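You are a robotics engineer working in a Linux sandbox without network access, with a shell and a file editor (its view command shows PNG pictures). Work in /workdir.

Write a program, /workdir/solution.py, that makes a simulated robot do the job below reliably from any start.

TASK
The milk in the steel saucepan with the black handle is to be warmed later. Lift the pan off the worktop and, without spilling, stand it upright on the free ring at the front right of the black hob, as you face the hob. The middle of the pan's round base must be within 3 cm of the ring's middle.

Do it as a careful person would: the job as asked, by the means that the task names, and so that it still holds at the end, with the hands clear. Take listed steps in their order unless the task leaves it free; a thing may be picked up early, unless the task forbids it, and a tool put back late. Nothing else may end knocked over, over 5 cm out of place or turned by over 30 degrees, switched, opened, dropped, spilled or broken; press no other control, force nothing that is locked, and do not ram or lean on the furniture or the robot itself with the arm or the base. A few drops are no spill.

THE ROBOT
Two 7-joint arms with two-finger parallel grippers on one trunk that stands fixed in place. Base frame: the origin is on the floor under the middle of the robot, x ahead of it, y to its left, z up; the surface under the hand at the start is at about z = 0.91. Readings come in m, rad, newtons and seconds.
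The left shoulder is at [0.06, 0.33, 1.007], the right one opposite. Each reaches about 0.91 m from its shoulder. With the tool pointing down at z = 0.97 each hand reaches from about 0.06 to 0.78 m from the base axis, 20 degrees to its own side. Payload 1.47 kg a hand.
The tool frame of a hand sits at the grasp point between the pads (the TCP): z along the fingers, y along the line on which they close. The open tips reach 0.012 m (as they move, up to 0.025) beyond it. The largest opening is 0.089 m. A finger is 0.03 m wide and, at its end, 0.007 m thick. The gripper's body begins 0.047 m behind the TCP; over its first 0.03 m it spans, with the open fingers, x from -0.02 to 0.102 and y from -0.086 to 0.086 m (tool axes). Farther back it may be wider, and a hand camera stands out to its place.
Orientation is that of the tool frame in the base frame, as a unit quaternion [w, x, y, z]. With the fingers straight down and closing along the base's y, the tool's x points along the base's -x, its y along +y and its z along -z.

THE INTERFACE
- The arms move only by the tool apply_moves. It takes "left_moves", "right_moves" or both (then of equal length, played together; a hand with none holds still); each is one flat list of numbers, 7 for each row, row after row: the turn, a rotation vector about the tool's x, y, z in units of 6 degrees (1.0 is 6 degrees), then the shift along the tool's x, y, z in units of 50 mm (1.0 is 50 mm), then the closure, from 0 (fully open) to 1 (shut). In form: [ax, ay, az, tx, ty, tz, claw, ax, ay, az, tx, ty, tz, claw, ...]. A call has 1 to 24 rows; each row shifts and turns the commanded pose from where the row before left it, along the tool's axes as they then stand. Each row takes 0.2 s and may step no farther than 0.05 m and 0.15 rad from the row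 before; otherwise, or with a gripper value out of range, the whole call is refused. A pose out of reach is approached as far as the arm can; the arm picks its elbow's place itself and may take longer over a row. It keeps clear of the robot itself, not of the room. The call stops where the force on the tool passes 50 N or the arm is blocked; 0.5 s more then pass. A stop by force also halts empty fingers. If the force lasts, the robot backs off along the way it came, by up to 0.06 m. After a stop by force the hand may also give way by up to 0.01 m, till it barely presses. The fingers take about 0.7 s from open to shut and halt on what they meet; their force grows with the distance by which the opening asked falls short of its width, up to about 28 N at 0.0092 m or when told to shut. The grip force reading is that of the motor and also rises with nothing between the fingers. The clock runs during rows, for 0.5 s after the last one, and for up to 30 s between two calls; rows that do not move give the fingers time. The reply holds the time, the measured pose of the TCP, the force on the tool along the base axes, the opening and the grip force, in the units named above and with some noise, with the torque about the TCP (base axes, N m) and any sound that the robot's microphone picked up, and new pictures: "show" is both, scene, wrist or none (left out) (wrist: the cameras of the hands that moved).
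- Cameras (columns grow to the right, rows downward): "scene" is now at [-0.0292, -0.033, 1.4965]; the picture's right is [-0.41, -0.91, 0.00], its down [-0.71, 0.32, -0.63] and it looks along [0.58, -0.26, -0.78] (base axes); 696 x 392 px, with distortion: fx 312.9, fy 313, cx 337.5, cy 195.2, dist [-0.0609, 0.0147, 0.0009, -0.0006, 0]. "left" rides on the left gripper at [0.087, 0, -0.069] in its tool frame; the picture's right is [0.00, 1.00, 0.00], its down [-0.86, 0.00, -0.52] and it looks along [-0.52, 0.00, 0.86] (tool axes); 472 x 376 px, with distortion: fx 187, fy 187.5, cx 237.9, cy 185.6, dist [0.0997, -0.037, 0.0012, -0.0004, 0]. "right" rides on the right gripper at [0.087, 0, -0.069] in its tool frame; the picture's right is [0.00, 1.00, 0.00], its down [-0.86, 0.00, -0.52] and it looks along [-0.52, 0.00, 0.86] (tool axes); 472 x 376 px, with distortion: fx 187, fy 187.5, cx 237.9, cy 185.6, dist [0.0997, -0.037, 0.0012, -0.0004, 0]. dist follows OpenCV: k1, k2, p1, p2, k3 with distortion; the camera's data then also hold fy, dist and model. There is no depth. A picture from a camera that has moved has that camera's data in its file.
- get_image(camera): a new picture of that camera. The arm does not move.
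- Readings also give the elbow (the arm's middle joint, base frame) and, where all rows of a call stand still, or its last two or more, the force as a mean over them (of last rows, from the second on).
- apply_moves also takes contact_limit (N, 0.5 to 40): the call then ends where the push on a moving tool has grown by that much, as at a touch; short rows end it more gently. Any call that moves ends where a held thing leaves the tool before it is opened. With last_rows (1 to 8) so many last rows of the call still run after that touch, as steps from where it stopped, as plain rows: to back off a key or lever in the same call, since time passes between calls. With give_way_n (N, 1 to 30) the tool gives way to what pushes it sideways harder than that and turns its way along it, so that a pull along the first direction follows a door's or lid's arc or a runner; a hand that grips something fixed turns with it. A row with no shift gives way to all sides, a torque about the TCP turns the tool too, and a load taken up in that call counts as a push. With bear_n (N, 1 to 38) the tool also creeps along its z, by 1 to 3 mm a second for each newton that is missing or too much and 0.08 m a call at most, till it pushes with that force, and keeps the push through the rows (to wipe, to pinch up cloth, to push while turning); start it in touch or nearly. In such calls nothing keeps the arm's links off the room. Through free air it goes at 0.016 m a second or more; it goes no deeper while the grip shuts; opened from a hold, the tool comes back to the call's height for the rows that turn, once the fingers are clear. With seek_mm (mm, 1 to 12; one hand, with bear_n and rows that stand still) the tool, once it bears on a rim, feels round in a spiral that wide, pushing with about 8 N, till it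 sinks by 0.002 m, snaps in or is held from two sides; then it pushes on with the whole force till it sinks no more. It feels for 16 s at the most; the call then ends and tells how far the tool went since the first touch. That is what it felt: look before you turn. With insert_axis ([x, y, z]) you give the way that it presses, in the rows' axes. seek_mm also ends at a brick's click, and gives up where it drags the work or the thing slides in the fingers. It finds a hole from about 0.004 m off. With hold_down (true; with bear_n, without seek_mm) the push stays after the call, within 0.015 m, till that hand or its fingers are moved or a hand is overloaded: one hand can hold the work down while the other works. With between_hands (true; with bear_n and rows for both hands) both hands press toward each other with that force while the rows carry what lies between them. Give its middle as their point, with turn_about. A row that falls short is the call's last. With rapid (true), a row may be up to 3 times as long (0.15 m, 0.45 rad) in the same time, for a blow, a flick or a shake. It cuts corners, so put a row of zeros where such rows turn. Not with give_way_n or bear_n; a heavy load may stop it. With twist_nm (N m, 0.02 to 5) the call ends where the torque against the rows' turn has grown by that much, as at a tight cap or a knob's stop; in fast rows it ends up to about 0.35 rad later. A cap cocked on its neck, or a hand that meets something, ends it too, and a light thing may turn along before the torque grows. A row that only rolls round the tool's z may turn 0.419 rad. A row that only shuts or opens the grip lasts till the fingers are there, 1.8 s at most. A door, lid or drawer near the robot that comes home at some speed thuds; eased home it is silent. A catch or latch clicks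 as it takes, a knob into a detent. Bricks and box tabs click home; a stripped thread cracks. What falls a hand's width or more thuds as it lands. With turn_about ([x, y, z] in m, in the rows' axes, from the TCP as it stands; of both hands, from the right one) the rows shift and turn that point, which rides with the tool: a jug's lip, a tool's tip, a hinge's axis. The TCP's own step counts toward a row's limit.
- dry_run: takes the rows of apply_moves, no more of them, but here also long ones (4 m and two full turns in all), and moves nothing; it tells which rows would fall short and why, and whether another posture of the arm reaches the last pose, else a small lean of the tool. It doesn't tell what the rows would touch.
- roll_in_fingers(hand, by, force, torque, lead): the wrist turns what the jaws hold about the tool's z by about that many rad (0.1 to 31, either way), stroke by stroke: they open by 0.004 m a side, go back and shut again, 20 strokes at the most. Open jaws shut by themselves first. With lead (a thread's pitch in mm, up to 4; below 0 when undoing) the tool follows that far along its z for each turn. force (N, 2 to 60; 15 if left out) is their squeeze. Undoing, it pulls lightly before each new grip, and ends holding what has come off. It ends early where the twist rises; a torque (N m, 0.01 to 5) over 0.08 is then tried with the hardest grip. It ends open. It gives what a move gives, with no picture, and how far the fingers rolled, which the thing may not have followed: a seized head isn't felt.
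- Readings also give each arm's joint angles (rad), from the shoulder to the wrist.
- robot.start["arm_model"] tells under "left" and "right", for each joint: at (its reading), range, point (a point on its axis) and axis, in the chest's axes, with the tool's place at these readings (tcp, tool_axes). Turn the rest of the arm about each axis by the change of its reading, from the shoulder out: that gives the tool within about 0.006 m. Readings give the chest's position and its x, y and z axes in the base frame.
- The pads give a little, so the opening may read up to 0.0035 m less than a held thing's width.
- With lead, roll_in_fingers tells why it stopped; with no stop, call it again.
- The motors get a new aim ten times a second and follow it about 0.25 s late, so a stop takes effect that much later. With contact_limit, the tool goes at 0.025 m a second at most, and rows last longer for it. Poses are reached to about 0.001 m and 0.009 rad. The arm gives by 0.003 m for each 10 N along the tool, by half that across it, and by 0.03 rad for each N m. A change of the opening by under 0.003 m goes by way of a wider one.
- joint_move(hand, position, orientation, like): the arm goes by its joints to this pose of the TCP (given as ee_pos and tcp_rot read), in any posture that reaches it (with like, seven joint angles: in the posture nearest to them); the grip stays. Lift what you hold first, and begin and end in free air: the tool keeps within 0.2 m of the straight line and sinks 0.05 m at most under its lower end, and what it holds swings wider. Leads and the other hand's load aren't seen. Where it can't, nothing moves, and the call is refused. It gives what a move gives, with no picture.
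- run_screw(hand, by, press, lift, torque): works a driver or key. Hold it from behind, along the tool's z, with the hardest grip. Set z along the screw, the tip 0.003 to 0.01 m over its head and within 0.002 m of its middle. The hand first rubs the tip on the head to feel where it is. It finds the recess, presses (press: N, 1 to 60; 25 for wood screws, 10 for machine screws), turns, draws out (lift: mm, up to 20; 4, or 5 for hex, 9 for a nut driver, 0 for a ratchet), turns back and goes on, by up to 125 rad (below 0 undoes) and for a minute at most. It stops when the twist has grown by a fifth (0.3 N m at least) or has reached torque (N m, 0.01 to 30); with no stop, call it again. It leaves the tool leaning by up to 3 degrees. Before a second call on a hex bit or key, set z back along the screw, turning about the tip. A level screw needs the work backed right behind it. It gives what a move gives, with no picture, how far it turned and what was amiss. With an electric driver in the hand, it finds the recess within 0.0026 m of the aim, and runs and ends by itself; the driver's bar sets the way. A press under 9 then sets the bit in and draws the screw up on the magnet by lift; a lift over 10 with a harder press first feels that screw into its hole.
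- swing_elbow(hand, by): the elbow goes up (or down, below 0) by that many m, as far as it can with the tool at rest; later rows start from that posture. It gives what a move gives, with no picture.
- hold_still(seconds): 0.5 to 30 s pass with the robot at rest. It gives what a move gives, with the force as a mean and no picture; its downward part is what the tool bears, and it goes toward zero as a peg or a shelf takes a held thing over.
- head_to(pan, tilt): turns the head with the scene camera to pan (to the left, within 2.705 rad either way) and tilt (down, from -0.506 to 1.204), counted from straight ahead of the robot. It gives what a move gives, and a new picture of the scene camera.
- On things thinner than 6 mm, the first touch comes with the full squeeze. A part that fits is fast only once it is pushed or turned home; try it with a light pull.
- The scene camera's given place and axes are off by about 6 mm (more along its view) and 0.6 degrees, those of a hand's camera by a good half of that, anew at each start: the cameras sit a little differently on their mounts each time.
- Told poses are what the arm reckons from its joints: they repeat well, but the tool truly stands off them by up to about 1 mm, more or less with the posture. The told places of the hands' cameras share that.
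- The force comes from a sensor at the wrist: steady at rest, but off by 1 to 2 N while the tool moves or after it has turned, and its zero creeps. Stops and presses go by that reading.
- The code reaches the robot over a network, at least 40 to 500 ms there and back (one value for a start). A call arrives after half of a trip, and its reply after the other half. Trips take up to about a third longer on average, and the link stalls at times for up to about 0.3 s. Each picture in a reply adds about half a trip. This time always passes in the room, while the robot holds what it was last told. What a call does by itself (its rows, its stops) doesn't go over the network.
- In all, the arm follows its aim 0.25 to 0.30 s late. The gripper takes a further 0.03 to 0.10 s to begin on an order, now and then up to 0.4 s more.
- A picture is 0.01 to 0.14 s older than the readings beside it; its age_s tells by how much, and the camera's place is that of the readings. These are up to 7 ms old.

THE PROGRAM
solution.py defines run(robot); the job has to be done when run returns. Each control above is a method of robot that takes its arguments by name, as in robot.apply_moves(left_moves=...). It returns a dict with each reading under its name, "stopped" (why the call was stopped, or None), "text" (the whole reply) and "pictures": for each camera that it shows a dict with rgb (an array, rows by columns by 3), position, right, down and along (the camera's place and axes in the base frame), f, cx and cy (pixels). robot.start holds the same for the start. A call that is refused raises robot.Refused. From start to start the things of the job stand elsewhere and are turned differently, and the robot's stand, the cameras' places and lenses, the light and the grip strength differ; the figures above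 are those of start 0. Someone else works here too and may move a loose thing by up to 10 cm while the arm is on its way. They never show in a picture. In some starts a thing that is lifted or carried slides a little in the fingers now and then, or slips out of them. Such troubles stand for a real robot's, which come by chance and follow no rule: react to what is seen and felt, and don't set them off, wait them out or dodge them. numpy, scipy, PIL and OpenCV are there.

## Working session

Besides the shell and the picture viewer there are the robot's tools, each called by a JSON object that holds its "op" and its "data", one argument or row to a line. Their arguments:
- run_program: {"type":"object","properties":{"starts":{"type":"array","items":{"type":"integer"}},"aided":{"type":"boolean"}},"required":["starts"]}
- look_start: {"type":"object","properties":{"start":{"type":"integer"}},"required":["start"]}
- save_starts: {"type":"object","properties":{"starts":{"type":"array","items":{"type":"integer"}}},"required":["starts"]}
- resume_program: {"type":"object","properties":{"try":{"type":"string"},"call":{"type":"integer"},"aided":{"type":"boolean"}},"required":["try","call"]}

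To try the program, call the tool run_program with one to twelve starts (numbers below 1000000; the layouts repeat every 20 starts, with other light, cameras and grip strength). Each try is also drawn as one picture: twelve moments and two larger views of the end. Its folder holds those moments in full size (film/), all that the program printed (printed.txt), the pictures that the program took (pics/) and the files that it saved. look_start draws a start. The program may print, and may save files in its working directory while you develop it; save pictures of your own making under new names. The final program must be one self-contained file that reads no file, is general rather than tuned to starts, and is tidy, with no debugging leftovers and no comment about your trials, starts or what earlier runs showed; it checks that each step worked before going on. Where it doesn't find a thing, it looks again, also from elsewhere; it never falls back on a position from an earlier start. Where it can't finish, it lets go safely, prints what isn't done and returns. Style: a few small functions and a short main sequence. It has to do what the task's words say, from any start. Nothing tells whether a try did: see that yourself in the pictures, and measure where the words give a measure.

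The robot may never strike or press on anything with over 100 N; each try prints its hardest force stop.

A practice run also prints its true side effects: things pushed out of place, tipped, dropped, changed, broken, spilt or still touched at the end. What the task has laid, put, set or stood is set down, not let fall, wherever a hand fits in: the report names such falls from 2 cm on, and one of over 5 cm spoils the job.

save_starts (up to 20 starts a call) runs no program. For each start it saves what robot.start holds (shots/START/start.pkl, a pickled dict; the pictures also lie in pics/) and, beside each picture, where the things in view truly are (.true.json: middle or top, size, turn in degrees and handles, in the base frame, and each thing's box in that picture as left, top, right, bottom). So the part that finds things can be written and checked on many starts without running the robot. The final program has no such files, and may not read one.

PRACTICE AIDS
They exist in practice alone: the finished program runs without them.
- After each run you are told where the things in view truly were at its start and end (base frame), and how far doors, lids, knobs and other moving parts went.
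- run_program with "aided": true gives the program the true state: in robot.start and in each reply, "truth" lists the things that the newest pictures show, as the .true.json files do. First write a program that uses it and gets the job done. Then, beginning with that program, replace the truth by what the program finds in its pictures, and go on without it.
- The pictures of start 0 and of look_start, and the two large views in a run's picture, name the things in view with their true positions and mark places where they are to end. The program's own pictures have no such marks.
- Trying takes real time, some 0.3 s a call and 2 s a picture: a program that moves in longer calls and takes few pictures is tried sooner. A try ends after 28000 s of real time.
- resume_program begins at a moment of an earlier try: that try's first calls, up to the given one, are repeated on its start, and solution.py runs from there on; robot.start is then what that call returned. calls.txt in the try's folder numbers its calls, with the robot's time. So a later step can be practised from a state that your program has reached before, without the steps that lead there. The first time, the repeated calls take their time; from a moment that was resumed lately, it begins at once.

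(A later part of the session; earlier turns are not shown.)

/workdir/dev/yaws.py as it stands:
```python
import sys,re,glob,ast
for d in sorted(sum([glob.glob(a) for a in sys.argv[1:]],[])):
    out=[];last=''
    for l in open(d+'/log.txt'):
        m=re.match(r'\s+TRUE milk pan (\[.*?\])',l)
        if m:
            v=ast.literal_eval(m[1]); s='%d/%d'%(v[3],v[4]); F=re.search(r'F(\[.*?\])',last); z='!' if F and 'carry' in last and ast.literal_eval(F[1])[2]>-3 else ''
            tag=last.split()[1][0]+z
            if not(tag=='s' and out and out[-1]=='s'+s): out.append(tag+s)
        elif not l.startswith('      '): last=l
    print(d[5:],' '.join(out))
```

{"op": "run_program", "data": {
  "starts": [14,16,17,19,20,23,24,26,27,28,29,30],
  "aided": true
}}

```text
start 14: the program ran to its end; ended at 78 s after 49 calls; force stops 0; side effects: none; picture: runs/016_start14/film.png
truly, at the start (base frame, m): milk pan middle [0.582, -0.2, 0.959], turned -90.0 degrees; hob front right ring top [0.626, 0.129, 0.916], turned -90.0 degrees; microwave door middle [0.586, -0.744, 0.991], turned to 0.0 degrees (shut 0.0, open 100.0); hob three zone key middle [0.472, 0.187, 0.916], slid to -0.0 (shut 0.0, open 0.002); hob four zone key middle [0.472, 0.147, 0.916], slid to -0.0 (shut 0.0, open 0.002); hob two zone key middle [0.472, 0.227, 0.916], slid to -0.0 (shut 0.0, open 0.002); hob one zone key middle [0.472, 0.267, 0.916], slid to -0.0 (shut 0.0, open 0.002); teaspoon middle [0.47, -0.35, 0.917], turned -80.0 degrees; hob plus key middle [0.472, 0.327, 0.916], slid to -0.0 (shut 0.0, open 0.002); hob minus key middle [0.472, 0.367, 0.916], slid to -0.0 (shut 0.0, open 0.002); mug middle [0.61, -0.418, 0.957], turned -90.0 degrees; hob power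 key middle [0.472, 0.407, 0.916], slid to -0.0 (shut 0.0, open 0.002); oven temperature dial middle [0.365, 0.107, 0.816], turned to 0.0 degrees (shut 0.0, open 260.0); microwave power dial middle [0.558, -0.973, 1.044], turned to 180.0 degrees (shut 0.0, open 180.0)
truly, at the end (base frame, m): milk pan middle [0.617, 0.052, 0.965], turned -92.0 degrees; hob front right ring top [0.626, 0.129, 0.916], turned -90.0 degrees; hob power key middle [0.472, 0.407, 0.916], slid to -0.0 (shut 0.0, open 0.002); hob minus key middle [0.472, 0.367, 0.916], slid to -0.0 (shut 0.0, open 0.002); teaspoon middle [0.47, -0.35, 0.917], turned -80.0 degrees; hob plus key middle [0.472, 0.327, 0.916], slid to -0.0 (shut 0.0, open 0.002); mug middle [0.61, -0.418, 0.957], turned -90.0 degrees; oven mode dial middle [0.365, 0.447, 0.816], turned to 0.0 degrees (shut 0.0, open 270.0); hob one zone key middle [0.472, 0.267, 0.916], slid to -0.0 (shut 0.0, open 0.002); kettle lid middle [0.811, -0.335, 1.125], turned to -0.0 degrees (shut 0.0, open 82.0); hob two zone key middle [0.472, 0.227, 0.916], slid to -0.0 (shut 0.0, open 0.002)
truly, parts that move: microwave door turns from 0 (shut) to 100 (open) degrees: 0 at the start, 0 to 0 on the way, 0 at the end; hob three zone key slides from 0 (shut) to 2 (open) mm: -0 at the start, -0 to -0 on the way, -0 at the end; hob four zone key slides from 0 (shut) to 2 (open) mm: -0 at the start, -0 to -0 on the way, -0 at the end; hob two zone key slides from 0 (shut) to 2 (open) mm: -0 at the start, -0 to -0 on the way, -0 at the end; hob one zone key slides from 0 (shut) to 2 (open) mm: -0 at the start, -0 to -0 on the way, -0 at the end; hob plus key slides from 0 (shut) to 2 (open) mm: -0 at the start, -0 to -0 on the way, -0 at the end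; hob minus key slides from 0 (shut) to 2 (open) mm: -0 at the start, -0 to -0 on the way, -0 at the end; hob power key slides from 0 (shut) to 2 (open) mm: -0 at the start, -0 to -0 on the way, -0 at the end
Done: the pan stands 8 mm from the middle of the ring.

start 16: the program ran to its end; ended at 76 s after 48 calls; force stops 0; side effects: none; picture: runs/016_start16/film.png
truly, at the start (base frame, m): milk pan middle [0.488, -0.195, 0.959], turned -90.0 degrees; hob front right ring top [0.527, 0.129, 0.916], turned -90.0 degrees; hob four zone key middle [0.372, 0.147, 0.916], slid to -0.0 (shut 0.0, open 0.002); hob three zone key middle [0.372, 0.187, 0.916], slid to -0.0 (shut 0.0, open 0.002); hob two zone key middle [0.372, 0.227, 0.916], slid to -0.0 (shut 0.0, open 0.002); hob one zone key middle [0.372, 0.267, 0.916], slid to -0.0 (shut 0.0, open 0.002); hob plus key middle [0.372, 0.327, 0.916], slid to -0.0 (shut 0.0, open 0.002); teaspoon middle [0.37, -0.35, 0.917], turned -80.0 degrees; hob minus key middle [0.372, 0.367, 0.916], slid to -0.0 (shut 0.0, open 0.002); hob power key middle [0.372, 0.407, 0.916], slid to -0.0 (shut 0.0, open 0.002); mug middle [0.51, -0.418, 0.957], turned -90.0 degrees; oven temperature dial middle [0.265, 0.107, 0.816], turned to 0.0 degrees (shut 0.0, open 260.0); lid middle [0.77, -0.14, 1.063], turned -90.0 degrees; kettle middle [0.71, -0.364, 1.024], turned -90.0 degrees; coffee jar middle [0.77, -0.14, 0.991], turned -90.0 degrees; oven mode dial middle [0.265, 0.447, 0.816], turned to 0.0 degrees (shut 0.0, open 270.0)
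truly, at the end (base frame, m): milk pan middle [0.518, 0.053, 0.965], turned -97.0 degrees; hob front right ring top [0.527, 0.129, 0.916], turned -90.0 degrees; hob power key middle [0.372, 0.407, 0.916], slid to -0.0 (shut 0.0, open 0.002); kettle lid middle [0.71, -0.336, 1.125], turned to -0.0 degrees (shut 0.0, open 82.0); hob minus key middle [0.372, 0.367, 0.916], slid to -0.0 (shut 0.0, open 0.002); hob plus key middle [0.372, 0.327, 0.916], slid to -0.0 (shut 0.0, open 0.002); mug middle [0.51, -0.418, 0.957], turned -90.0 degrees; teaspoon middle [0.37, -0.35, 0.917], turned -80.0 degrees; hob one zone key middle [0.372, 0.267, 0.916], slid to -0.0 (shut 0.0, open 0.002); kettle switch middle [0.613, -0.388, 0.948], turned to 0.0 degrees (shut 0.0, open 14.0); oven mode dial middle [0.265, 0.447, 0.816], turned to 0.0 degrees (shut 0.0, open 270.0); hob two zone key middle [0.372, 0.227, 0.916], slid to -0.0 (shut 0.0, open 0.002); kettle middle [0.71, -0.364, 1.024], turned -90.0 degrees; lid middle [0.77, -0.14, 1.063], turned -90.0 degrees; hob three zone key middle [0.372, 0.187, 0.916], slid to -0.0 (shut 0.0, open 0.002)
truly, parts that move: hob four zone key slides from 0 (shut) to 2 (open) mm: -0 at the start, -0 to -0 on the way, -0 at the end; hob three zone key slides from 0 (shut) to 2 (open) mm: -0 at the start, -0 to -0 on the way, -0 at the end; hob two zone key slides from 0 (shut) to 2 (open) mm: -0 at the start, -0 to -0 on the way, -0 at the end; hob one zone key slides from 0 (shut) to 2 (open) mm: -0 at the start, -0 to -0 on the way, -0 at the end; hob plus key slides from 0 (shut) to 2 (open) mm: -0 at the start, -0 to -0 on the way, -0 at the end; hob minus key slides from 0 (shut) to 2 (open) mm: -0 at the start, -0 to -0 on the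 way, -0 at the end; hob power key slides from 0 (shut) to 2 (open) mm: -0 at the start, -0 to -0 on the way, -0 at the end; oven temperature dial turns from 0 (shut) to 260 (open) degrees: 0 at the start, 0 to 0 on the way, 0 at the end
Done: the pan stands 4 mm from the middle of the ring.

start 17: the program ran to its end; ended at 89 s after 49 calls; force stops 0; side effects: none; picture: runs/016_start17/film.png
truly, at the start (base frame, m): milk pan middle [0.591, -0.165, 0.959], turned -90.0 degrees; hob front right ring top [0.627, 0.129, 0.916], turned -90.0 degrees; hob three zone key middle [0.472, 0.186, 0.916], slid to -0.0 (shut 0.0, open 0.002); hob four zone key middle [0.472, 0.146, 0.916], slid to -0.0 (shut 0.0, open 0.002); hob two zone key middle [0.472, 0.226, 0.916], slid to -0.0 (shut 0.0, open 0.002); hob one zone key middle [0.472, 0.266, 0.916], slid to -0.0 (shut 0.0, open 0.002); hob plus key middle [0.472, 0.326, 0.916], slid to -0.0 (shut 0.0, open 0.002); hob minus key middle [0.472, 0.366, 0.916], slid to -0.0 (shut 0.0, open 0.002); oven temperature dial middle [0.365, 0.107, 0.816], turned to 0.0 degrees (shut 0.0, open 260.0); hob power key middle [0.472, 0.406, 0.916], slid to -0.0 (shut 0.0, open 0.002); teaspoon middle [0.47, -0.35, 0.917], turned -80.0 degrees; oven mode dial middle [0.365, 0.447, 0.816], turned to 0.0 degrees (shut 0.0, open 270.0); mug middle [0.61, -0.418, 0.957], turned -90.0 degrees
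truly, at the end (base frame, m): milk pan middle [0.622, 0.053, 0.965], turned -91.0 degrees; hob front right ring top [0.627, 0.129, 0.916], turned -90.0 degrees; hob power key middle [0.472, 0.406, 0.916], slid to -0.0 (shut 0.0, open 0.002); hob minus key middle [0.472, 0.366, 0.916], slid to -0.0 (shut 0.0, open 0.002); teaspoon middle [0.47, -0.35, 0.917], turned -80.0 degrees; hob plus key middle [0.472, 0.326, 0.916], slid to -0.0 (shut 0.0, open 0.002); mug middle [0.61, -0.418, 0.957], turned -90.0 degrees; oven mode dial middle [0.365, 0.447, 0.816], turned to 0.0 degrees (shut 0.0, open 270.0); hob one zone key middle [0.472, 0.266, 0.916], slid to -0.0 (shut 0.0, open 0.002); kettle lid middle [0.81, -0.336, 1.125], turned to -0.0 degrees (shut 0.0, open 82.0); hob two zone key middle [0.472, 0.226, 0.916], slid to -0.0 (shut 0.0, open 0.002)
truly, parts that move: hob three zone key slides from 0 (shut) to 2 (open) mm: -0 at the start, -0 to -0 on the way, -0 at the end; hob four zone key slides from 0 (shut) to 2 (open) mm: -0 at the start, -0 to -0 on the way, -0 at the end; hob two zone key slides from 0 (shut) to 2 (open) mm: -0 at the start, -0 to -0 on the way, -0 at the end; hob one zone key slides from 0 (shut) to 2 (open) mm: -0 at the start, -0 to -0 on the way, -0 at the end; hob plus key slides from 0 (shut) to 2 (open) mm: -0 at the start, -0 to -0 on the way, -0 at the end; hob minus key slides from 0 (shut) to 2 (open) mm: -0 at the start, -0 to -0 on the way, -0 at the end; oven temperature dial turns from 0 (shut) to 260 (open) degrees: 0 at the start, 0 to 0 on the way, 0 at the end; hob power key slides from 0 (shut) to 2 (open) mm: -0 at the start, -0 to -0 on the way, -0 at the end
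Done: the pan stands 3 mm from the middle of the ring.

start 19: the program ran to its end; ended at 82 s after 44 calls; force stops 0; side effects: none; picture: runs/016_start19/film.png
truly, at the start (base frame, m): milk pan middle [0.596, -0.196, 0.959], turned -90.0 degrees; hob front right ring top [0.627, 0.129, 0.916], turned -90.0 degrees; hob three zone key middle [0.472, 0.186, 0.916], slid to -0.0 (shut 0.0, open 0.002); hob four zone key middle [0.472, 0.146, 0.916], slid to -0.0 (shut 0.0, open 0.002); hob two zone key middle [0.472, 0.226, 0.916], slid to -0.0 (shut 0.0, open 0.002); hob one zone key middle [0.472, 0.266, 0.916], slid to -0.0 (shut 0.0, open 0.002); hob plus key middle [0.472, 0.326, 0.916], slid to -0.0 (shut 0.0, open 0.002); hob minus key middle [0.472, 0.366, 0.916], slid to -0.0 (shut 0.0, open 0.002); teaspoon middle [0.47, -0.35, 0.917], turned -80.0 degrees; hob power key middle [0.472, 0.406, 0.916], slid to -0.0 (shut 0.0, open 0.002); oven temperature dial middle [0.365, 0.107, 0.816], turned to 0.0 degrees (shut 0.0, open 260.0); mug middle [0.61, -0.418, 0.957], turned -90.0 degrees
truly, at the end (base frame, m): milk pan middle [0.621, 0.05, 0.965], turned -91.0 degrees; hob front right ring top [0.627, 0.129, 0.916], turned -90.0 degrees; hob four zone key middle [0.472, 0.146, 0.916], slid to -0.0 (shut 0.0, open 0.002); hob power key middle [0.472, 0.406, 0.916], slid to -0.0 (shut 0.0, open 0.002); hob minus key middle [0.472, 0.366, 0.916], slid to -0.0 (shut 0.0, open 0.002); hob three zone key middle [0.472, 0.186, 0.916], slid to -0.0 (shut 0.0, open 0.002); hob plus key middle [0.472, 0.326, 0.916], slid to -0.0 (shut 0.0, open 0.002); lid middle [0.87, -0.14, 1.063], turned -90.0 degrees; hob two zone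 key middle [0.472, 0.226, 0.916], slid to -0.0 (shut 0.0, open 0.002); oven mode dial middle [0.365, 0.447, 0.816], turned to 0.0 degrees (shut 0.0, open 270.0); hob one zone key middle [0.472, 0.266, 0.916], slid to -0.0 (shut 0.0, open 0.002); coffee jar middle [0.87, -0.14, 0.991], turned -90.0 degrees; kettle lid middle [0.81, -0.336, 1.125], turned to -0.0 degrees (shut 0.0, open 82.0)
truly, parts that move: hob three zone key slides from 0 (shut) to 2 (open) mm: -0 at the start, -0 to -0 on the way, -0 at the end; hob four zone key slides from 0 (shut) to 2 (open) mm: -0 at the start, -0 to -0 on the way, -0 at the end; hob two zone key slides from 0 (shut) to 2 (open) mm: -0 at the start, -0 to -0 on the way, -0 at the end; hob one zone key slides from 0 (shut) to 2 (open) mm: -0 at the start, -0 to -0 on the way, -0 at the end; hob plus key slides from 0 (shut) to 2 (open) mm: -0 at the start, -0 to -0 on the way, -0 at the end; hob minus key slides from 0 (shut) to 2 (open) mm: -0 at the start, -0 to -0 on the way, -0 at the end; hob power key slides from 0 (shut) to 2 (open) mm: -0 at the start, -0 to -0 on the way, -0 at the end; oven temperature dial turns from 0 (shut) to 260 (open) degrees: 0 at the start, 0 to 0 on the way, 0 at the end
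Not done: it found no way there; nothing moved.

start 20: the program ran to its end; ended at 89 s after 45 calls; force stops 0; side effects: none; picture: runs/016_start20/film.png
truly, at the start (base frame, m): milk pan middle [0.537, -0.252, 0.959], turned -90.0 degrees; hob front right ring top [0.577, 0.079, 0.916], turned -90.0 degrees; hob four zone key middle [0.422, 0.096, 0.916], slid to -0.0 (shut 0.0, open 0.002); hob three zone key middle [0.422, 0.136, 0.916], slid to -0.0 (shut 0.0, open 0.002); hob two zone key middle [0.422, 0.176, 0.916], slid to -0.0 (shut 0.0, open 0.002); hob one zone key middle [0.422, 0.216, 0.916], slid to -0.0 (shut 0.0, open 0.002); hob plus key middle [0.422, 0.276, 0.916], slid to -0.0 (shut 0.0, open 0.002); microwave door middle [0.536, -0.794, 0.991], turned to 0.0 degrees (shut 0.0, open 100.0); teaspoon middle [0.42, -0.4, 0.917], turned -80.0 degrees; hob minus key middle [0.422, 0.316, 0.916], slid to -0.0 (shut 0.0, open 0.002); oven temperature dial middle [0.315, 0.057, 0.816], turned to 0.0 degrees (shut 0.0, open 260.0); hob power key middle [0.422, 0.356, 0.916], slid to -0.0 (shut 0.0, open 0.002); mug middle [0.56, -0.468, 0.957], turned -90.0 degrees; kettle switch middle [0.663, -0.438, 0.948], turned to 0.0 degrees (shut 0.0, open 14.0); oven mode dial middle [0.315, 0.397, 0.816], turned to 0.0 degrees (shut 0.0, open 270.0)
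truly, at the end (base frame, m): milk pan middle [0.577, 0.003, 0.965], turned -96.0 degrees; hob front right ring top [0.577, 0.079, 0.916], turned -90.0 degrees; hob power key middle [0.422, 0.356, 0.916], slid to -0.0 (shut 0.0, open 0.002); hob minus key middle [0.422, 0.316, 0.916], slid to -0.0 (shut 0.0, open 0.002); kettle lid middle [0.76, -0.386, 1.125], turned to -0.0 degrees (shut 0.0, open 82.0); hob plus key middle [0.422, 0.276, 0.916], slid to -0.0 (shut 0.0, open 0.002); teaspoon middle [0.42, -0.4, 0.917], turned -80.0 degrees; mug middle [0.56, -0.468, 0.957], turned -90.0 degrees; oven mode dial middle [0.315, 0.397, 0.816], turned to 0.0 degrees (shut 0.0, open 270.0); hob one zone key middle [0.422, 0.216, 0.916], slid to -0.0 (shut 0.0, open 0.002); kettle switch middle [0.663, -0.438, 0.948], turned to 0.0 degrees (shut 0.0, open 14.0)
truly, parts that move: hob four zone key slides from 0 (shut) to 2 (open) mm: -0 at the start, -0 to -0 on the way, -0 at the end; hob three zone key slides from 0 (shut) to 2 (open) mm: -0 at the start, -0 to -0 on the way, -0 at the end; hob two zone key slides from 0 (shut) to 2 (open) mm: -0 at the start, -0 to -0 on the way, -0 at the end; hob one zone key slides from 0 (shut) to 2 (open) mm: -0 at the start, -0 to -0 on the way, -0 at the end; hob plus key slides from 0 (shut) to 2 (open) mm: -0 at the start, -0 to -0 on the way, -0 at the end; microwave door turns from 0 (shut) to 100 (open) degrees: 0 at the start, 0 to 0 on the way, 0 at the end; hob minus key slides from 0 (shut) to 2 (open) mm: -0 at the start, -0 to -0 on the way, -0 at the end; oven temperature dial turns from 0 (shut) to 260 (open) degrees: 0 at the start, 0 to 0 on the way, 0 at the end
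Done: the pan stands 13 mm from the middle of the ring.

start 23: the program ran to its end; ended at 91 s after 48 calls; force stops 0; side effects: none; picture: runs/016_start23/film.png
truly, at the start (base frame, m): milk pan middle [0.5, -0.167, 0.959], turned -90.0 degrees; hob front right ring top [0.527, 0.129, 0.916], turned -90.0 degrees; hob four zone key middle [0.372, 0.147, 0.916], slid to -0.0 (shut 0.0, open 0.002); hob three zone key middle [0.372, 0.187, 0.916], slid to -0.0 (shut 0.0, open 0.002); hob two zone key middle [0.372, 0.227, 0.916], slid to -0.0 (shut 0.0, open 0.002); hob one zone key middle [0.372, 0.267, 0.916], slid to -0.0 (shut 0.0, open 0.002); hob plus key middle [0.372, 0.327, 0.916], slid to -0.0 (shut 0.0, open 0.002); teaspoon middle [0.37, -0.35, 0.917], turned -80.0 degrees; hob minus key middle [0.372, 0.367, 0.916], slid to -0.0 (shut 0.0, open 0.002); mug middle [0.51, -0.418, 0.957], turned -90.0 degrees; hob power key middle [0.372, 0.407, 0.916], slid to -0.0 (shut 0.0, open 0.002); kettle lid middle [0.71, -0.336, 1.125], turned to -0.0 degrees (shut 0.0, open 82.0); lid middle [0.77, -0.14, 1.063], turned -90.0 degrees; oven temperature dial middle [0.265, 0.107, 0.816], turned to 0.0 degrees (shut 0.0, open 260.0); kettle switch middle [0.613, -0.388, 0.948], turned to 0.0 degrees (shut 0.0, open 14.0); coffee jar middle [0.77, -0.14, 0.991], turned -90.0 degrees
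truly, at the end (base frame, m): milk pan middle [0.52, 0.053, 0.965], turned -91.0 degrees; hob front right ring top [0.527, 0.129, 0.916], turned -90.0 degrees; hob power key middle [0.372, 0.407, 0.916], slid to -0.0 (shut 0.0, open 0.002); kettle lid middle [0.71, -0.336, 1.125], turned to -0.0 degrees (shut 0.0, open 82.0); hob minus key middle [0.372, 0.367, 0.916], slid to -0.0 (shut 0.0, open 0.002); hob plus key middle [0.372, 0.327, 0.916], slid to -0.0 (shut 0.0, open 0.002); mug middle [0.51, -0.418, 0.957], turned -90.0 degrees; teaspoon middle [0.37, -0.35, 0.917], turned -80.0 degrees; hob one zone key middle [0.372, 0.267, 0.916], slid to -0.0 (shut 0.0, open 0.002); kettle switch middle [0.613, -0.388, 0.948], turned to 0.0 degrees (shut 0.0, open 14.0); oven mode dial middle [0.265, 0.447, 0.816], turned to 0.0 degrees (shut 0.0, open 270.0); hob two zone key middle [0.372, 0.227, 0.916], slid to -0.0 (shut 0.0, open 0.002); kettle middle [0.71, -0.364, 1.024], turned -90.0 degrees; lid middle [0.77, -0.14, 1.063], turned -90.0 degrees; hob three zone key middle [0.372, 0.187, 0.916], slid to -0.0 (shut 0.0, open 0.002)
truly, parts that move: hob four zone key slides from 0 (shut) to 2 (open) mm: -0 at the start, -0 to -0 on the way, -0 at the end; hob three zone key slides from 0 (shut) to 2 (open) mm: -0 at the start, -0 to -0 on the way, -0 at the end; hob two zone key slides from 0 (shut) to 2 (open) mm: -0 at the start, -0 to -0 on the way, -0 at the end; hob one zone key slides from 0 (shut) to 2 (open) mm: -0 at the start, -0 to -0 on the way, -0 at the end; hob plus key slides from 0 (shut) to 2 (open) mm: -0 at the start, -0 to -0 on the way, -0 at the end; hob minus key slides from 0 (shut) to 2 (open) mm: -0 at the start, -0 to -0 on the way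, -0 at the end; hob power key slides from 0 (shut) to 2 (open) mm: -0 at the start, -0 to -0 on the way, -0 at the end; kettle lid turns from 0 (shut) to 82 (open) degrees: -0 at the start, -0 to -0 on the way, -0 at the end
Done: the pan stands 1 mm from the middle of the ring.

start 24: the program ran to its end; ended at 87 s after 48 calls; force stops 0; side effects: none; picture: runs/016_start24/film.png
truly, at the start (base frame, m): milk pan middle [0.615, -0.165, 0.959], turned -90.0 degrees; hob front right ring top [0.626, 0.129, 0.916], turned -90.0 degrees; hob four zone key middle [0.472, 0.147, 0.916], slid to -0.0 (shut 0.0, open 0.002); hob three zone key middle [0.472, 0.187, 0.916], slid to -0.0 (shut 0.0, open 0.002); hob two zone key middle [0.472, 0.227, 0.916], slid to -0.0 (shut 0.0, open 0.002); hob one zone key middle [0.472, 0.267, 0.916], slid to -0.0 (shut 0.0, open 0.002); microwave door middle [0.586, -0.744, 0.991], turned to 0.0 degrees (shut 0.0, open 100.0); hob plus key middle [0.472, 0.327, 0.916], slid to -0.0 (shut 0.0, open 0.002); teaspoon middle [0.47, -0.35, 0.917], turned -80.0 degrees; hob minus key middle [0.472, 0.367, 0.916], slid to -0.0 (shut 0.0, open 0.002); oven temperature dial middle [0.365, 0.107, 0.816], turned to 0.0 degrees (shut 0.0, open 260.0); mug middle [0.61, -0.418, 0.957], turned -90.0 degrees; hob power key middle [0.472, 0.407, 0.916], slid to -0.0 (shut 0.0, open 0.002); microwave power dial middle [0.558, -0.973, 1.044], turned to 180.0 degrees (shut 0.0, open 180.0)
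truly, at the end (base frame, m): milk pan middle [0.621, 0.053, 0.965], turned -91.0 degrees; hob front right ring top [0.626, 0.129, 0.916], turned -90.0 degrees; hob power key middle [0.472, 0.407, 0.916], slid to -0.0 (shut 0.0, open 0.002); hob minus key middle [0.472, 0.367, 0.916], slid to -0.0 (shut 0.0, open 0.002); teaspoon middle [0.47, -0.35, 0.917], turned -80.0 degrees; hob plus key middle [0.472, 0.327, 0.916], slid to -0.0 (shut 0.0, open 0.002); mug middle [0.61, -0.418, 0.957], turned -90.0 degrees; oven mode dial middle [0.365, 0.447, 0.816], turned to 0.0 degrees (shut 0.0, open 270.0); hob one zone key middle [0.472, 0.267, 0.916], slid to -0.0 (shut 0.0, open 0.002); kettle lid middle [0.811, -0.335, 1.125], turned to -0.0 degrees (shut 0.0, open 82.0); hob two zone key middle [0.472, 0.227, 0.916], slid to -0.0 (shut 0.0, open 0.002)
truly, parts that move: hob four zone key slides from 0 (shut) to 2 (open) mm: -0 at the start, -0 to -0 on the way, -0 at the end; hob three zone key slides from 0 (shut) to 2 (open) mm: -0 at the start, -0 to -0 on the way, -0 at the end; hob two zone key slides from 0 (shut) to 2 (open) mm: -0 at the start, -0 to -0 on the way, -0 at the end; hob one zone key slides from 0 (shut) to 2 (open) mm: -0 at the start, -0 to -0 on the way, -0 at the end; microwave door turns from 0 (shut) to 100 (open) degrees: 0 at the start, 0 to 0 on the way, 0 at the end; hob plus key slides from 0 (shut) to 2 (open) mm: -0 at the start, -0 to -0 on the way, -0 at the end; hob minus key slides from 0 (shut) to 2 (open) mm: -0 at the start, -0 to -0 on the way, -0 at the end; oven temperature dial turns from 0 (shut) to 260 (open) degrees: 0 at the start, 0 to 0 on the way, 0 at the end
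Done: the pan stands 1 mm from the middle of the ring.

start 26: the program ran to its end; ended at 85 s after 49 calls; force stops 0; side effects: none; picture: runs/016_start26/film.png
truly, at the start (base frame, m): milk pan middle [0.493, -0.234, 0.959], turned -90.0 degrees; hob front right ring top [0.527, 0.079, 0.916], turned -90.0 degrees; microwave door middle [0.486, -0.794, 0.991], turned to 0.0 degrees (shut 0.0, open 100.0); hob three zone key middle [0.372, 0.137, 0.916], slid to -0.0 (shut 0.0, open 0.002); hob two zone key middle [0.372, 0.177, 0.916], slid to -0.0 (shut 0.0, open 0.002); hob four zone key middle [0.372, 0.097, 0.916], slid to -0.0 (shut 0.0, open 0.002); hob one zone key middle [0.372, 0.217, 0.916], slid to -0.0 (shut 0.0, open 0.002); teaspoon middle [0.37, -0.4, 0.917], turned -80.0 degrees; hob plus key middle [0.372, 0.277, 0.916], slid to -0.0 (shut 0.0, open 0.002); mug middle [0.51, -0.468, 0.957], turned -90.0 degrees; hob minus key middle [0.372, 0.317, 0.916], slid to -0.0 (shut 0.0, open 0.002); hob power key middle [0.372, 0.357, 0.916], slid to -0.0 (shut 0.0, open 0.002); kettle switch middle [0.613, -0.438, 0.948], turned to 0.0 degrees (shut 0.0, open 14.0); oven temperature dial middle [0.265, 0.057, 0.816], turned to 0.0 degrees (shut 0.0, open 260.0); microwave power dial middle [0.458, -1.024, 1.044], turned to 180.0 degrees (shut 0.0, open 180.0); microwave turntable middle [0.651, -0.803, 0.898], turned to 0.0 degrees (shut 0.0, open 90.0)
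truly, at the end (base frame, m): milk pan middle [0.519, 0.002, 0.965], turned -94.0 degrees; hob front right ring top [0.527, 0.079, 0.916], turned -90.0 degrees; hob power key middle [0.372, 0.357, 0.916], slid to -0.0 (shut 0.0, open 0.002); kettle lid middle [0.71, -0.386, 1.125], turned to -0.0 degrees (shut 0.0, open 82.0); hob minus key middle [0.372, 0.317, 0.916], slid to -0.0 (shut 0.0, open 0.002); hob plus key middle [0.372, 0.277, 0.916], slid to -0.0 (shut 0.0, open 0.002); mug middle [0.51, -0.468, 0.957], turned -90.0 degrees; teaspoon middle [0.37, -0.4, 0.917], turned -80.0 degrees; oven mode dial middle [0.265, 0.397, 0.816], turned to 0.0 degrees (shut 0.0, open 270.0); hob one zone key middle [0.372, 0.217, 0.916], slid to -0.0 (shut 0.0, open 0.002); lid middle [0.77, -0.19, 1.063], turned -90.0 degrees; kettle switch middle [0.613, -0.438, 0.948], turned to 0.0 degrees (shut 0.0, open 14.0); kettle middle [0.71, -0.414, 1.024], turned -90.0 degrees; hob two zone key middle [0.372, 0.177, 0.916], slid to -0.0 (shut 0.0, open 0.002)
truly, parts that move: microwave door turns from 0 (shut) to 100 (open) degrees: 0 at the start, 0 to 0 on the way, 0 at the end; hob three zone key slides from 0 (shut) to 2 (open) mm: -0 at the start, -0 to -0 on the way, -0 at the end; hob two zone key slides from 0 (shut) to 2 (open) mm: -0 at the start, -0 to -0 on the way, -0 at the end; hob four zone key slides from 0 (shut) to 2 (open) mm: -0 at the start, -0 to -0 on the way, -0 at the end; hob one zone key slides from 0 (shut) to 2 (open) mm: -0 at the start, -0 to -0 on the way, -0 at the end; hob plus key slides from 0 (shut) to 2 (open) mm: -0 at the start, -0 to -0 on the way, -0 at the end; hob minus key slides from 0 (shut) to 2 (open) mm: -0 at the start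, -0 to -0 on the way, -0 at the end; hob power key slides from 0 (shut) to 2 (open) mm: -0 at the start, -0 to -0 on the way, -0 at the end
Done: the pan stands 1 mm from the middle of the ring.

start 27: the program ran to its end; ended at 75 s after 49 calls; force stops 0; side effects: none; picture: runs/016_start27/film.png
truly, at the start (base frame, m): milk pan middle [0.588, -0.116, 0.959], turned -90.0 degrees; hob front right ring top [0.627, 0.179, 0.916], turned -90.0 degrees; hob four zone key middle [0.472, 0.196, 0.916], slid to -0.0 (shut 0.0, open 0.002); hob three zone key middle [0.472, 0.236, 0.916], slid to -0.0 (shut 0.0, open 0.002); hob two zone key middle [0.472, 0.276, 0.916], slid to -0.0 (shut 0.0, open 0.002); hob one zone key middle [0.472, 0.316, 0.916], slid to -0.0 (shut 0.0, open 0.002); oven temperature dial middle [0.365, 0.157, 0.816], turned to 0.0 degrees (shut 0.0, open 260.0); hob plus key middle [0.472, 0.376, 0.916], slid to -0.0 (shut 0.0, open 0.002); hob minus key middle [0.472, 0.416, 0.916], slid to -0.0 (shut 0.0, open 0.002); teaspoon middle [0.47, -0.3, 0.917], turned -80.0 degrees; hob power key middle [0.472, 0.456, 0.916], slid to -0.0 (shut 0.0, open 0.002); mug middle [0.61, -0.368, 0.957], turned -90.0 degrees; oven mode dial middle [0.365, 0.497, 0.816], turned to 0.0 degrees (shut 0.0, open 270.0)
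truly, at the end (base frame, m): milk pan middle [0.622, 0.103, 0.965], turned -92.0 degrees; hob front right ring top [0.627, 0.179, 0.916], turned -90.0 degrees; hob power key middle [0.472, 0.456, 0.916], slid to -0.0 (shut 0.0, open 0.002); hob minus key middle [0.472, 0.416, 0.916], slid to -0.0 (shut 0.0, open 0.002); teaspoon middle [0.47, -0.3, 0.917], turned -80.0 degrees; hob plus key middle [0.472, 0.376, 0.916], slid to -0.0 (shut 0.0, open 0.002); mug middle [0.61, -0.368, 0.957], turned -90.0 degrees; hob one zone key middle [0.472, 0.316, 0.916], slid to -0.0 (shut 0.0, open 0.002); oven mode dial middle [0.365, 0.497, 0.816], turned to 0.0 degrees (shut 0.0, open 270.0); hob two zone key middle [0.472, 0.276, 0.916], slid to -0.0 (shut 0.0, open 0.002); kettle lid middle [0.81, -0.286, 1.125], turned to -0.0 degrees (shut 0.0, open 82.0); hob three zone key middle [0.472, 0.236, 0.916], slid to -0.0 (shut 0.0, open 0.002); kettle switch middle [0.713, -0.338, 0.948], turned to 0.0 degrees (shut 0.0, open 14.0)
truly, parts that move: hob four zone key slides from 0 (shut) to 2 (open) mm: -0 at the start, -0 to -0 on the way, -0 at the end; hob three zone key slides from 0 (shut) to 2 (open) mm: -0 at the start, -0 to -0 on the way, -0 at the end; hob two zone key slides from 0 (shut) to 2 (open) mm: -0 at the start, -0 to -0 on the way, -0 at the end; hob one zone key slides from 0 (shut) to 2 (open) mm: -0 at the start, -0 to -0 on the way, -0 at the end; oven temperature dial turns from 0 (shut) to 260 (open) degrees: 0 at the start, 0 to 0 on the way, 0 at the end; hob plus key slides from 0 (shut) to 2 (open) mm: -0 at the start, -0 to -0 on the way, -0 at the end; hob minus key slides from 0 (shut) to 2 (open) mm: -0 at the start, -0 to -0 on the way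, -0 at the end; hob power key slides from 0 (shut) to 2 (open) mm: -0 at the start, -0 to -0 on the way, -0 at the end
Done: the pan stands 1 mm from the middle of the ring.

start 28: the program ran to its end; ended at 86 s after 52 calls; force stops 0; side effects: none; picture: runs/016_start28/film.png
truly, at the start (base frame, m): milk pan middle [0.492, -0.203, 0.959], turned -90.0 degrees; hob front right ring top [0.527, 0.129, 0.916], turned -90.0 degrees; hob four zone key middle [0.372, 0.147, 0.916], slid to -0.0 (shut 0.0, open 0.002); hob three zone key middle [0.372, 0.187, 0.916], slid to -0.0 (shut 0.0, open 0.002); hob two zone key middle [0.372, 0.227, 0.916], slid to -0.0 (shut 0.0, open 0.002); hob one zone key middle [0.372, 0.267, 0.916], slid to -0.0 (shut 0.0, open 0.002); hob plus key middle [0.372, 0.327, 0.916], slid to -0.0 (shut 0.0, open 0.002); teaspoon middle [0.37, -0.35, 0.917], turned -80.0 degrees; hob minus key middle [0.372, 0.367, 0.916], slid to -0.0 (shut 0.0, open 0.002); hob power key middle [0.372, 0.407, 0.916], slid to -0.0 (shut 0.0, open 0.002); mug middle [0.51, -0.418, 0.957], turned -90.0 degrees; oven temperature dial middle [0.265, 0.107, 0.816], turned to 0.0 degrees (shut 0.0, open 260.0); kettle switch middle [0.613, -0.388, 0.948], turned to 0.0 degrees (shut 0.0, open 14.0); lid middle [0.77, -0.14, 1.063], turned -90.0 degrees; kettle middle [0.71, -0.364, 1.024], turned -90.0 degrees
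truly, at the end (base frame, m): milk pan middle [0.523, 0.053, 0.965], turned -91.0 degrees; hob front right ring top [0.527, 0.129, 0.916], turned -90.0 degrees; hob power key middle [0.372, 0.407, 0.916], slid to -0.0 (shut 0.0, open 0.002); kettle lid middle [0.71, -0.336, 1.125], turned to -0.0 degrees (shut 0.0, open 82.0); hob minus key middle [0.372, 0.367, 0.916], slid to -0.0 (shut 0.0, open 0.002); hob plus key middle [0.372, 0.327, 0.916], slid to -0.0 (shut 0.0, open 0.002); mug middle [0.51, -0.418, 0.957], turned -90.0 degrees; teaspoon middle [0.37, -0.35, 0.917], turned -80.0 degrees; hob one zone key middle [0.372, 0.267, 0.916], slid to -0.0 (shut 0.0, open 0.002); kettle switch middle [0.613, -0.388, 0.948], turned to 0.0 degrees (shut 0.0, open 14.0); oven mode dial middle [0.265, 0.447, 0.816], turned to 0.0 degrees (shut 0.0, open 270.0); hob two zone key middle [0.372, 0.227, 0.916], slid to -0.0 (shut 0.0, open 0.002); kettle middle [0.71, -0.364, 1.024], turned -90.0 degrees; lid middle [0.77, -0.14, 1.063], turned -90.0 degrees; hob three zone key middle [0.372, 0.187, 0.916], slid to -0.0 (shut 0.0, open 0.002)
truly, parts that move: hob four zone key slides from 0 (shut) to 2 (open) mm: -0 at the start, -0 to -0 on the way, -0 at the end; hob three zone key slides from 0 (shut) to 2 (open) mm: -0 at the start, -0 to -0 on the way, -0 at the end; hob two zone key slides from 0 (shut) to 2 (open) mm: -0 at the start, -0 to -0 on the way, -0 at the end; hob one zone key slides from 0 (shut) to 2 (open) mm: -0 at the start, -0 to -0 on the way, -0 at the end; hob plus key slides from 0 (shut) to 2 (open) mm: -0 at the start, -0 to -0 on the way, -0 at the end; hob minus key slides from 0 (shut) to 2 (open) mm: -0 at the start, -0 to -0 on the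 way, -0 at the end; hob power key slides from 0 (shut) to 2 (open) mm: -0 at the start, -0 to -0 on the way, -0 at the end; oven temperature dial turns from 0 (shut) to 260 (open) degrees: 0 at the start, 0 to 0 on the way, 0 at the end
Done: the pan stands 1 mm from the middle of the ring.

start 29: the program ran to its end; ended at 120 s after 66 calls; force stops 0; side effects: none; picture: runs/016_start29/film.png
truly, at the start (base frame, m): milk pan middle [0.556, -0.164, 0.959], turned -90.0 degrees; hob front right ring top [0.577, 0.129, 0.916], turned -90.0 degrees; microwave door middle [0.536, -0.744, 0.991], turned to 0.0 degrees (shut 0.0, open 100.0); hob three zone key middle [0.422, 0.186, 0.916], slid to -0.0 (shut 0.0, open 0.002); hob four zone key middle [0.422, 0.146, 0.916], slid to -0.0 (shut 0.0, open 0.002); hob two zone key middle [0.422, 0.226, 0.916], slid to -0.0 (shut 0.0, open 0.002); hob one zone key middle [0.422, 0.266, 0.916], slid to -0.0 (shut 0.0, open 0.002); teaspoon middle [0.42, -0.35, 0.917], turned -80.0 degrees; hob plus key middle [0.422, 0.326, 0.916], slid to -0.0 (shut 0.0, open 0.002); mug middle [0.56, -0.418, 0.957], turned -90.0 degrees; hob minus key middle [0.422, 0.366, 0.916], slid to -0.0 (shut 0.0, open 0.002); hob power key middle [0.422, 0.406, 0.916], slid to -0.0 (shut 0.0, open 0.002); oven temperature dial middle [0.315, 0.107, 0.816], turned to 0.0 degrees (shut 0.0, open 260.0); microwave power dial middle [0.508, -0.974, 1.044], turned to 180.0 degrees (shut 0.0, open 180.0); kettle switch middle [0.663, -0.388, 0.948], turned to 0.0 degrees (shut 0.0, open 14.0); microwave timer dial middle [0.508, -0.974, 0.947], turned to 0.0 degrees (shut 0.0, open 300.0)
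truly, at the end (base frame, m): milk pan middle [0.566, 0.054, 0.965], turned -96.0 degrees; hob front right ring top [0.577, 0.129, 0.916], turned -90.0 degrees; hob power key middle [0.422, 0.406, 0.916], slid to -0.0 (shut 0.0, open 0.002); hob minus key middle [0.422, 0.366, 0.916], slid to -0.0 (shut 0.0, open 0.002); hob plus key middle [0.422, 0.326, 0.916], slid to -0.0 (shut 0.0, open 0.002); teaspoon middle [0.42, -0.35, 0.917], turned -80.0 degrees; kettle lid middle [0.76, -0.336, 1.125], turned to -0.0 degrees (shut 0.0, open 82.0); mug middle [0.56, -0.418, 0.957], turned -90.0 degrees; hob one zone key middle [0.422, 0.266, 0.916], slid to -0.0 (shut 0.0, open 0.002); oven mode dial middle [0.315, 0.447, 0.816], turned to 0.0 degrees (shut 0.0, open 270.0); hob two zone key middle [0.422, 0.226, 0.916], slid to -0.0 (shut 0.0, open 0.002); kettle switch middle [0.663, -0.388, 0.948], turned to 0.0 degrees (shut 0.0, open 14.0); hob three zone key middle [0.422, 0.186, 0.916], slid to -0.0 (shut 0.0, open 0.002)
truly, parts that move: microwave door turns from 0 (shut) to 100 (open) degrees: 0 at the start, 0 to 0 on the way, 0 at the end; hob three zone key slides from 0 (shut) to 2 (open) mm: -0 at the start, -0 to -0 on the way, -0 at the end; hob four zone key slides from 0 (shut) to 2 (open) mm: -0 at the start, -0 to -0 on the way, -0 at the end; hob two zone key slides from 0 (shut) to 2 (open) mm: -0 at the start, -0 to -0 on the way, -0 at the end; hob one zone key slides from 0 (shut) to 2 (open) mm: -0 at the start, -0 to -0 on the way, -0 at the end; hob plus key slides from 0 (shut) to 2 (open) mm: -0 at the start, -0 to -0 on the way, -0 at the end; hob minus key slides from 0 (shut) to 2 (open) mm: -0 at the start, -0 to -0 on the way, -0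 at the end; hob power key slides from 0 (shut) to 2 (open) mm: -0 at the start, -0 to -0 on the way, -0 at the end
Starting over: the pan is no longer where it was.
Done: the pan stands 3 mm from the middle of the ring.

start 30: the program ran to its end; ended at 87 s after 49 calls; force stops 0; side effects: none; picture: runs/016_start30/film.png
truly, at the start (base frame, m): milk pan middle [0.548, -0.165, 0.959], turned -90.0 degrees; hob front right ring top [0.577, 0.129, 0.916], turned -90.0 degrees; hob four zone key middle [0.422, 0.146, 0.916], slid to -0.0 (shut 0.0, open 0.002); hob three zone key middle [0.422, 0.186, 0.916], slid to -0.0 (shut 0.0, open 0.002); hob two zone key middle [0.422, 0.226, 0.916], slid to -0.0 (shut 0.0, open 0.002); hob one zone key middle [0.422, 0.266, 0.916], slid to -0.0 (shut 0.0, open 0.002); hob plus key middle [0.422, 0.326, 0.916], slid to -0.0 (shut 0.0, open 0.002); hob minus key middle [0.422, 0.366, 0.916], slid to -0.0 (shut 0.0, open 0.002); oven temperature dial middle [0.315, 0.107, 0.816], turned to 0.0 degrees (shut 0.0, open 260.0); teaspoon middle [0.42, -0.35, 0.917], turned -80.0 degrees; hob power key middle [0.422, 0.406, 0.916], slid to -0.0 (shut 0.0, open 0.002); mug middle [0.56, -0.418, 0.957], turned -90.0 degrees
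truly, at the end (base frame, m): milk pan middle [0.565, 0.053, 0.965], turned -93.0 degrees; hob front right ring top [0.577, 0.129, 0.916], turned -90.0 degrees; hob power key middle [0.422, 0.406, 0.916], slid to -0.0 (shut 0.0, open 0.002); hob minus key middle [0.422, 0.366, 0.916], slid to -0.0 (shut 0.0, open 0.002); hob plus key middle [0.422, 0.326, 0.916], slid to -0.0 (shut 0.0, open 0.002); teaspoon middle [0.42, -0.35, 0.917], turned -80.0 degrees; kettle lid middle [0.76, -0.336, 1.125], turned to -0.0 degrees (shut 0.0, open 82.0); mug middle [0.56, -0.418, 0.957], turned -90.0 degrees; hob one zone key middle [0.422, 0.266, 0.916], slid to -0.0 (shut 0.0, open 0.002); oven mode dial middle [0.315, 0.447, 0.816], turned to 0.0 degrees (shut 0.0, open 270.0); hob two zone key middle [0.422, 0.226, 0.916], slid to -0.0 (shut 0.0, open 0.002); kettle switch middle [0.663, -0.388, 0.948], turned to 0.0 degrees (shut 0.0, open 14.0); hob three zone key middle [0.422, 0.186, 0.916], slid to -0.0 (shut 0.0, open 0.002)
truly, parts that move: hob four zone key slides from 0 (shut) to 2 (open) mm: -0 at the start, -0 to -0 on the way, -0 at the end; hob three zone key slides from 0 (shut) to 2 (open) mm: -0 at the start, -0 to -0 on the way, -0 at the end; hob two zone key slides from 0 (shut) to 2 (open) mm: -0 at the start, -0 to -0 on the way, -0 at the end; hob one zone key slides from 0 (shut) to 2 (open) mm: -0 at the start, -0 to -0 on the way, -0 at the end; hob plus key slides from 0 (shut) to 2 (open) mm: -0 at the start, -0 to -0 on the way, -0 at the end; hob minus key slides from 0 (shut) to 2 (open) mm: -0 at the start, -0 to -0 on the way, -0 at the end; oven temperature dial turns from 0 (shut) to 260 (open) degrees: 0 at the start, 0 to 0 on the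 way, 0 at the end; hob power key slides from 0 (shut) to 2 (open) mm: -0 at the start, -0 to -0 on the way, -0 at the end
Done: the pan stands 5 mm from the middle of the ring.
```

```bash
cd /workdir; python3 dev/summ.py 'runs/016_*';  python3 dev/yaws.py 'runs/016_*'
```

```text
016_start14 err [-2. -2.] yaw -92.0 tilt 2.0 wrist [[-2, 1, 0]] gap (0.0191, 0.0191, '27.7') Fz -5.9 Tx (-0.65, -0.61) sd (-0.2, -0.01) q1 [0.1] sc 0.432 | Done: 8 mm. 
016_start16 err [ 3. -1.] yaw -97.0 tilt 2.0 wrist [[-1, -1, 0]] gap (0.0193, 0.0193, '27.7') Fz -6.6 Tx (-0.63, -0.6) sd (0.5, -0.03) q1 [0.0] sc 0.43 | Done: 4 mm. 
016_start17 err [ 1. -1.] yaw -91.0 tilt 1.0 wrist [[-1, -1, 0]] gap (0.0192, 0.0192, '27.4') Fz -6.4 Tx (-0.64, -0.6) sd (0.0, 0.01) q1 [0.1] sc 0.461 | Done: 3 mm. 
016_start19 err [-2. -4.] yaw -91.0 tilt 1.0 wrist [[-1, -2, 0]] gap (0.0194, 0.0194, '26.9') Fz -5.6 Tx (-0.65, -0.62) sd (0.0, 0.01) q1 [0.2] sc 0.446 | Not done: it found no way there; nothing moved. 
      REFUSED joint_move it found no way there; nothing ..d
016_start20 err [11. -2.] yaw -96.0 tilt 5.0 wrist [[-1, -1, 0]] gap (0.0196, 0.0211, '27.3') Fz -2.4 Tx (-0.83, -0.66) sd (-0.5, 0.0) q1 [0.0] sc 0.399 | Done: 13 mm. 
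016_start23 err [-3. -1.] yaw -91.0 tilt 2.0 wrist [[-1, 1, 0]] gap (0.019, 0.019, '27.9') Fz -6.5 Tx (-0.63, -0.6) sd (-0.2, 0.01) q1 [-0.0] sc 0.442 | Done: 1 mm. 
016_start24 err [-1. -1.] yaw -91.0 tilt 2.0 wrist [[-2, -1, 0]] gap (0.0192, 0.0192, '27.5') Fz -6.1 Tx (-0.66, -0.65) sd (-0.3, 0.02) q1 [-0.1] sc 0.396 | Done: 1 mm. 
016_start26 err [ 1. -2.] yaw -94.0 tilt 3.0 wrist [[-1, -1, 0]] gap (0.0194, 0.0198, '28.3') Fz -0.4 Tx (-0.65, -0.61) sd (-0.1, 0.02) q1 [0.0] sc 0.386 | Done: 1 mm. 
016_start27 err [ 1. -1.] yaw -92.0 tilt 2.0 wrist [[0, -1, 0]] gap (0.0191, 0.0191, '23.0') Fz -5.9 Tx (-0.67, -0.61) sd (-0.5, 0.04) q1 [0.1] sc 0.452 | Done: 1 mm. 
016_start28 err [ 1. -2.] yaw -91.0 tilt 2.0 wrist [[-2, -2, 1]] gap (0.0192, 0.0192, '27.8') Fz -6.1 Tx (-0.67, -0.65) sd (0.0, 0.0) q1 [0.1] sc 0.439 | Done: 1 mm. 
016_start29 err [ 0. -1.] yaw -96.0 tilt 2.0 wrist [[0, 0, 0], [0, 0, 0]] gap (0.0196, 0.0196, '28.0') Fz -6.1 Tx (-0.7, -0.66) sd (0.1, -0.01) q1 [0.1] sc 0.451 | Starting over: the pan is no longer where it was. Done: 3 mm. 
016_start30 err [-5. -2.] yaw -93.0 tilt 3.0 wrist [[0, 1, -1]] gap (0.0192, 0.0192, '24.7') Fz -6.7 Tx (-0.59, -0.57) sd (0.0, -0.01) q1 [0.0] sc 0.437 | Done: 5 mm. 
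016_start14 r-90/0 c-92/2 c-92/2 c-92/2 c-92/2 c-92/2 s-92/2 g-92/0
016_start16 r-90/0 c-91/2 c-91/1 c-97/1 c-97/1 c-97/1 s-97/1 s-97/0
016_start17 r-90/0 c-91/1 c-91/1 c-91/1 c-91/1 c-91/1 s-91/1 s-91/0
016_start19 r-90/0 c-91/1 c-91/1 c-91/1 c-91/1 s-91/1 s-92/1 s-92/0 g-91/0
016_start20 r-90/0 c!-95/5 c-96/2 c-95/1 c-96/2 c-96/2 s-96/2 s-96/1 g-96/0
016_start23 r-90/0 c-92/2 c-91/2 c-91/1 c-91/1 c-91/1 s-91/1 s-92/1 s-91/1 s-92/1 s-91/1 s-92/1 g-91/0
016_start24 r-90/0 c-91/2 c-91/2 c-91/1 c-91/1 c-91/2 s-91/2 s-92/2 s-92/1 g-91/0
016_start26 r-90/0 c-91/1 c!-94/3 c-94/2 c-94/1 c-94/1 s-94/2 s-94/1 s-94/2 s-94/1 s-94/0
016_start27 r-90/0 c-92/2 c-92/2 c-92/2 c-92/2 c-92/2 s-92/2 s-92/1 s-92/0
016_start28 r-90/0 c-91/1 c-91/2 c-91/2 c-91/1 c-91/1 s-91/1 s-92/1 s-91/1 s-92/0 s-91/0 s-91/1 g-91/0
016_start29 r-90/0 c-97/2 c-97/2 c-97/2 c-97/2 c-97/2 s-97/2 s-96/1 g-96/0
016_start30 r-90/0 c-93/3 c-93/3 c-94/3 c-94/3 c-93/3 s-93/3 s-93/2 g-93/0
```

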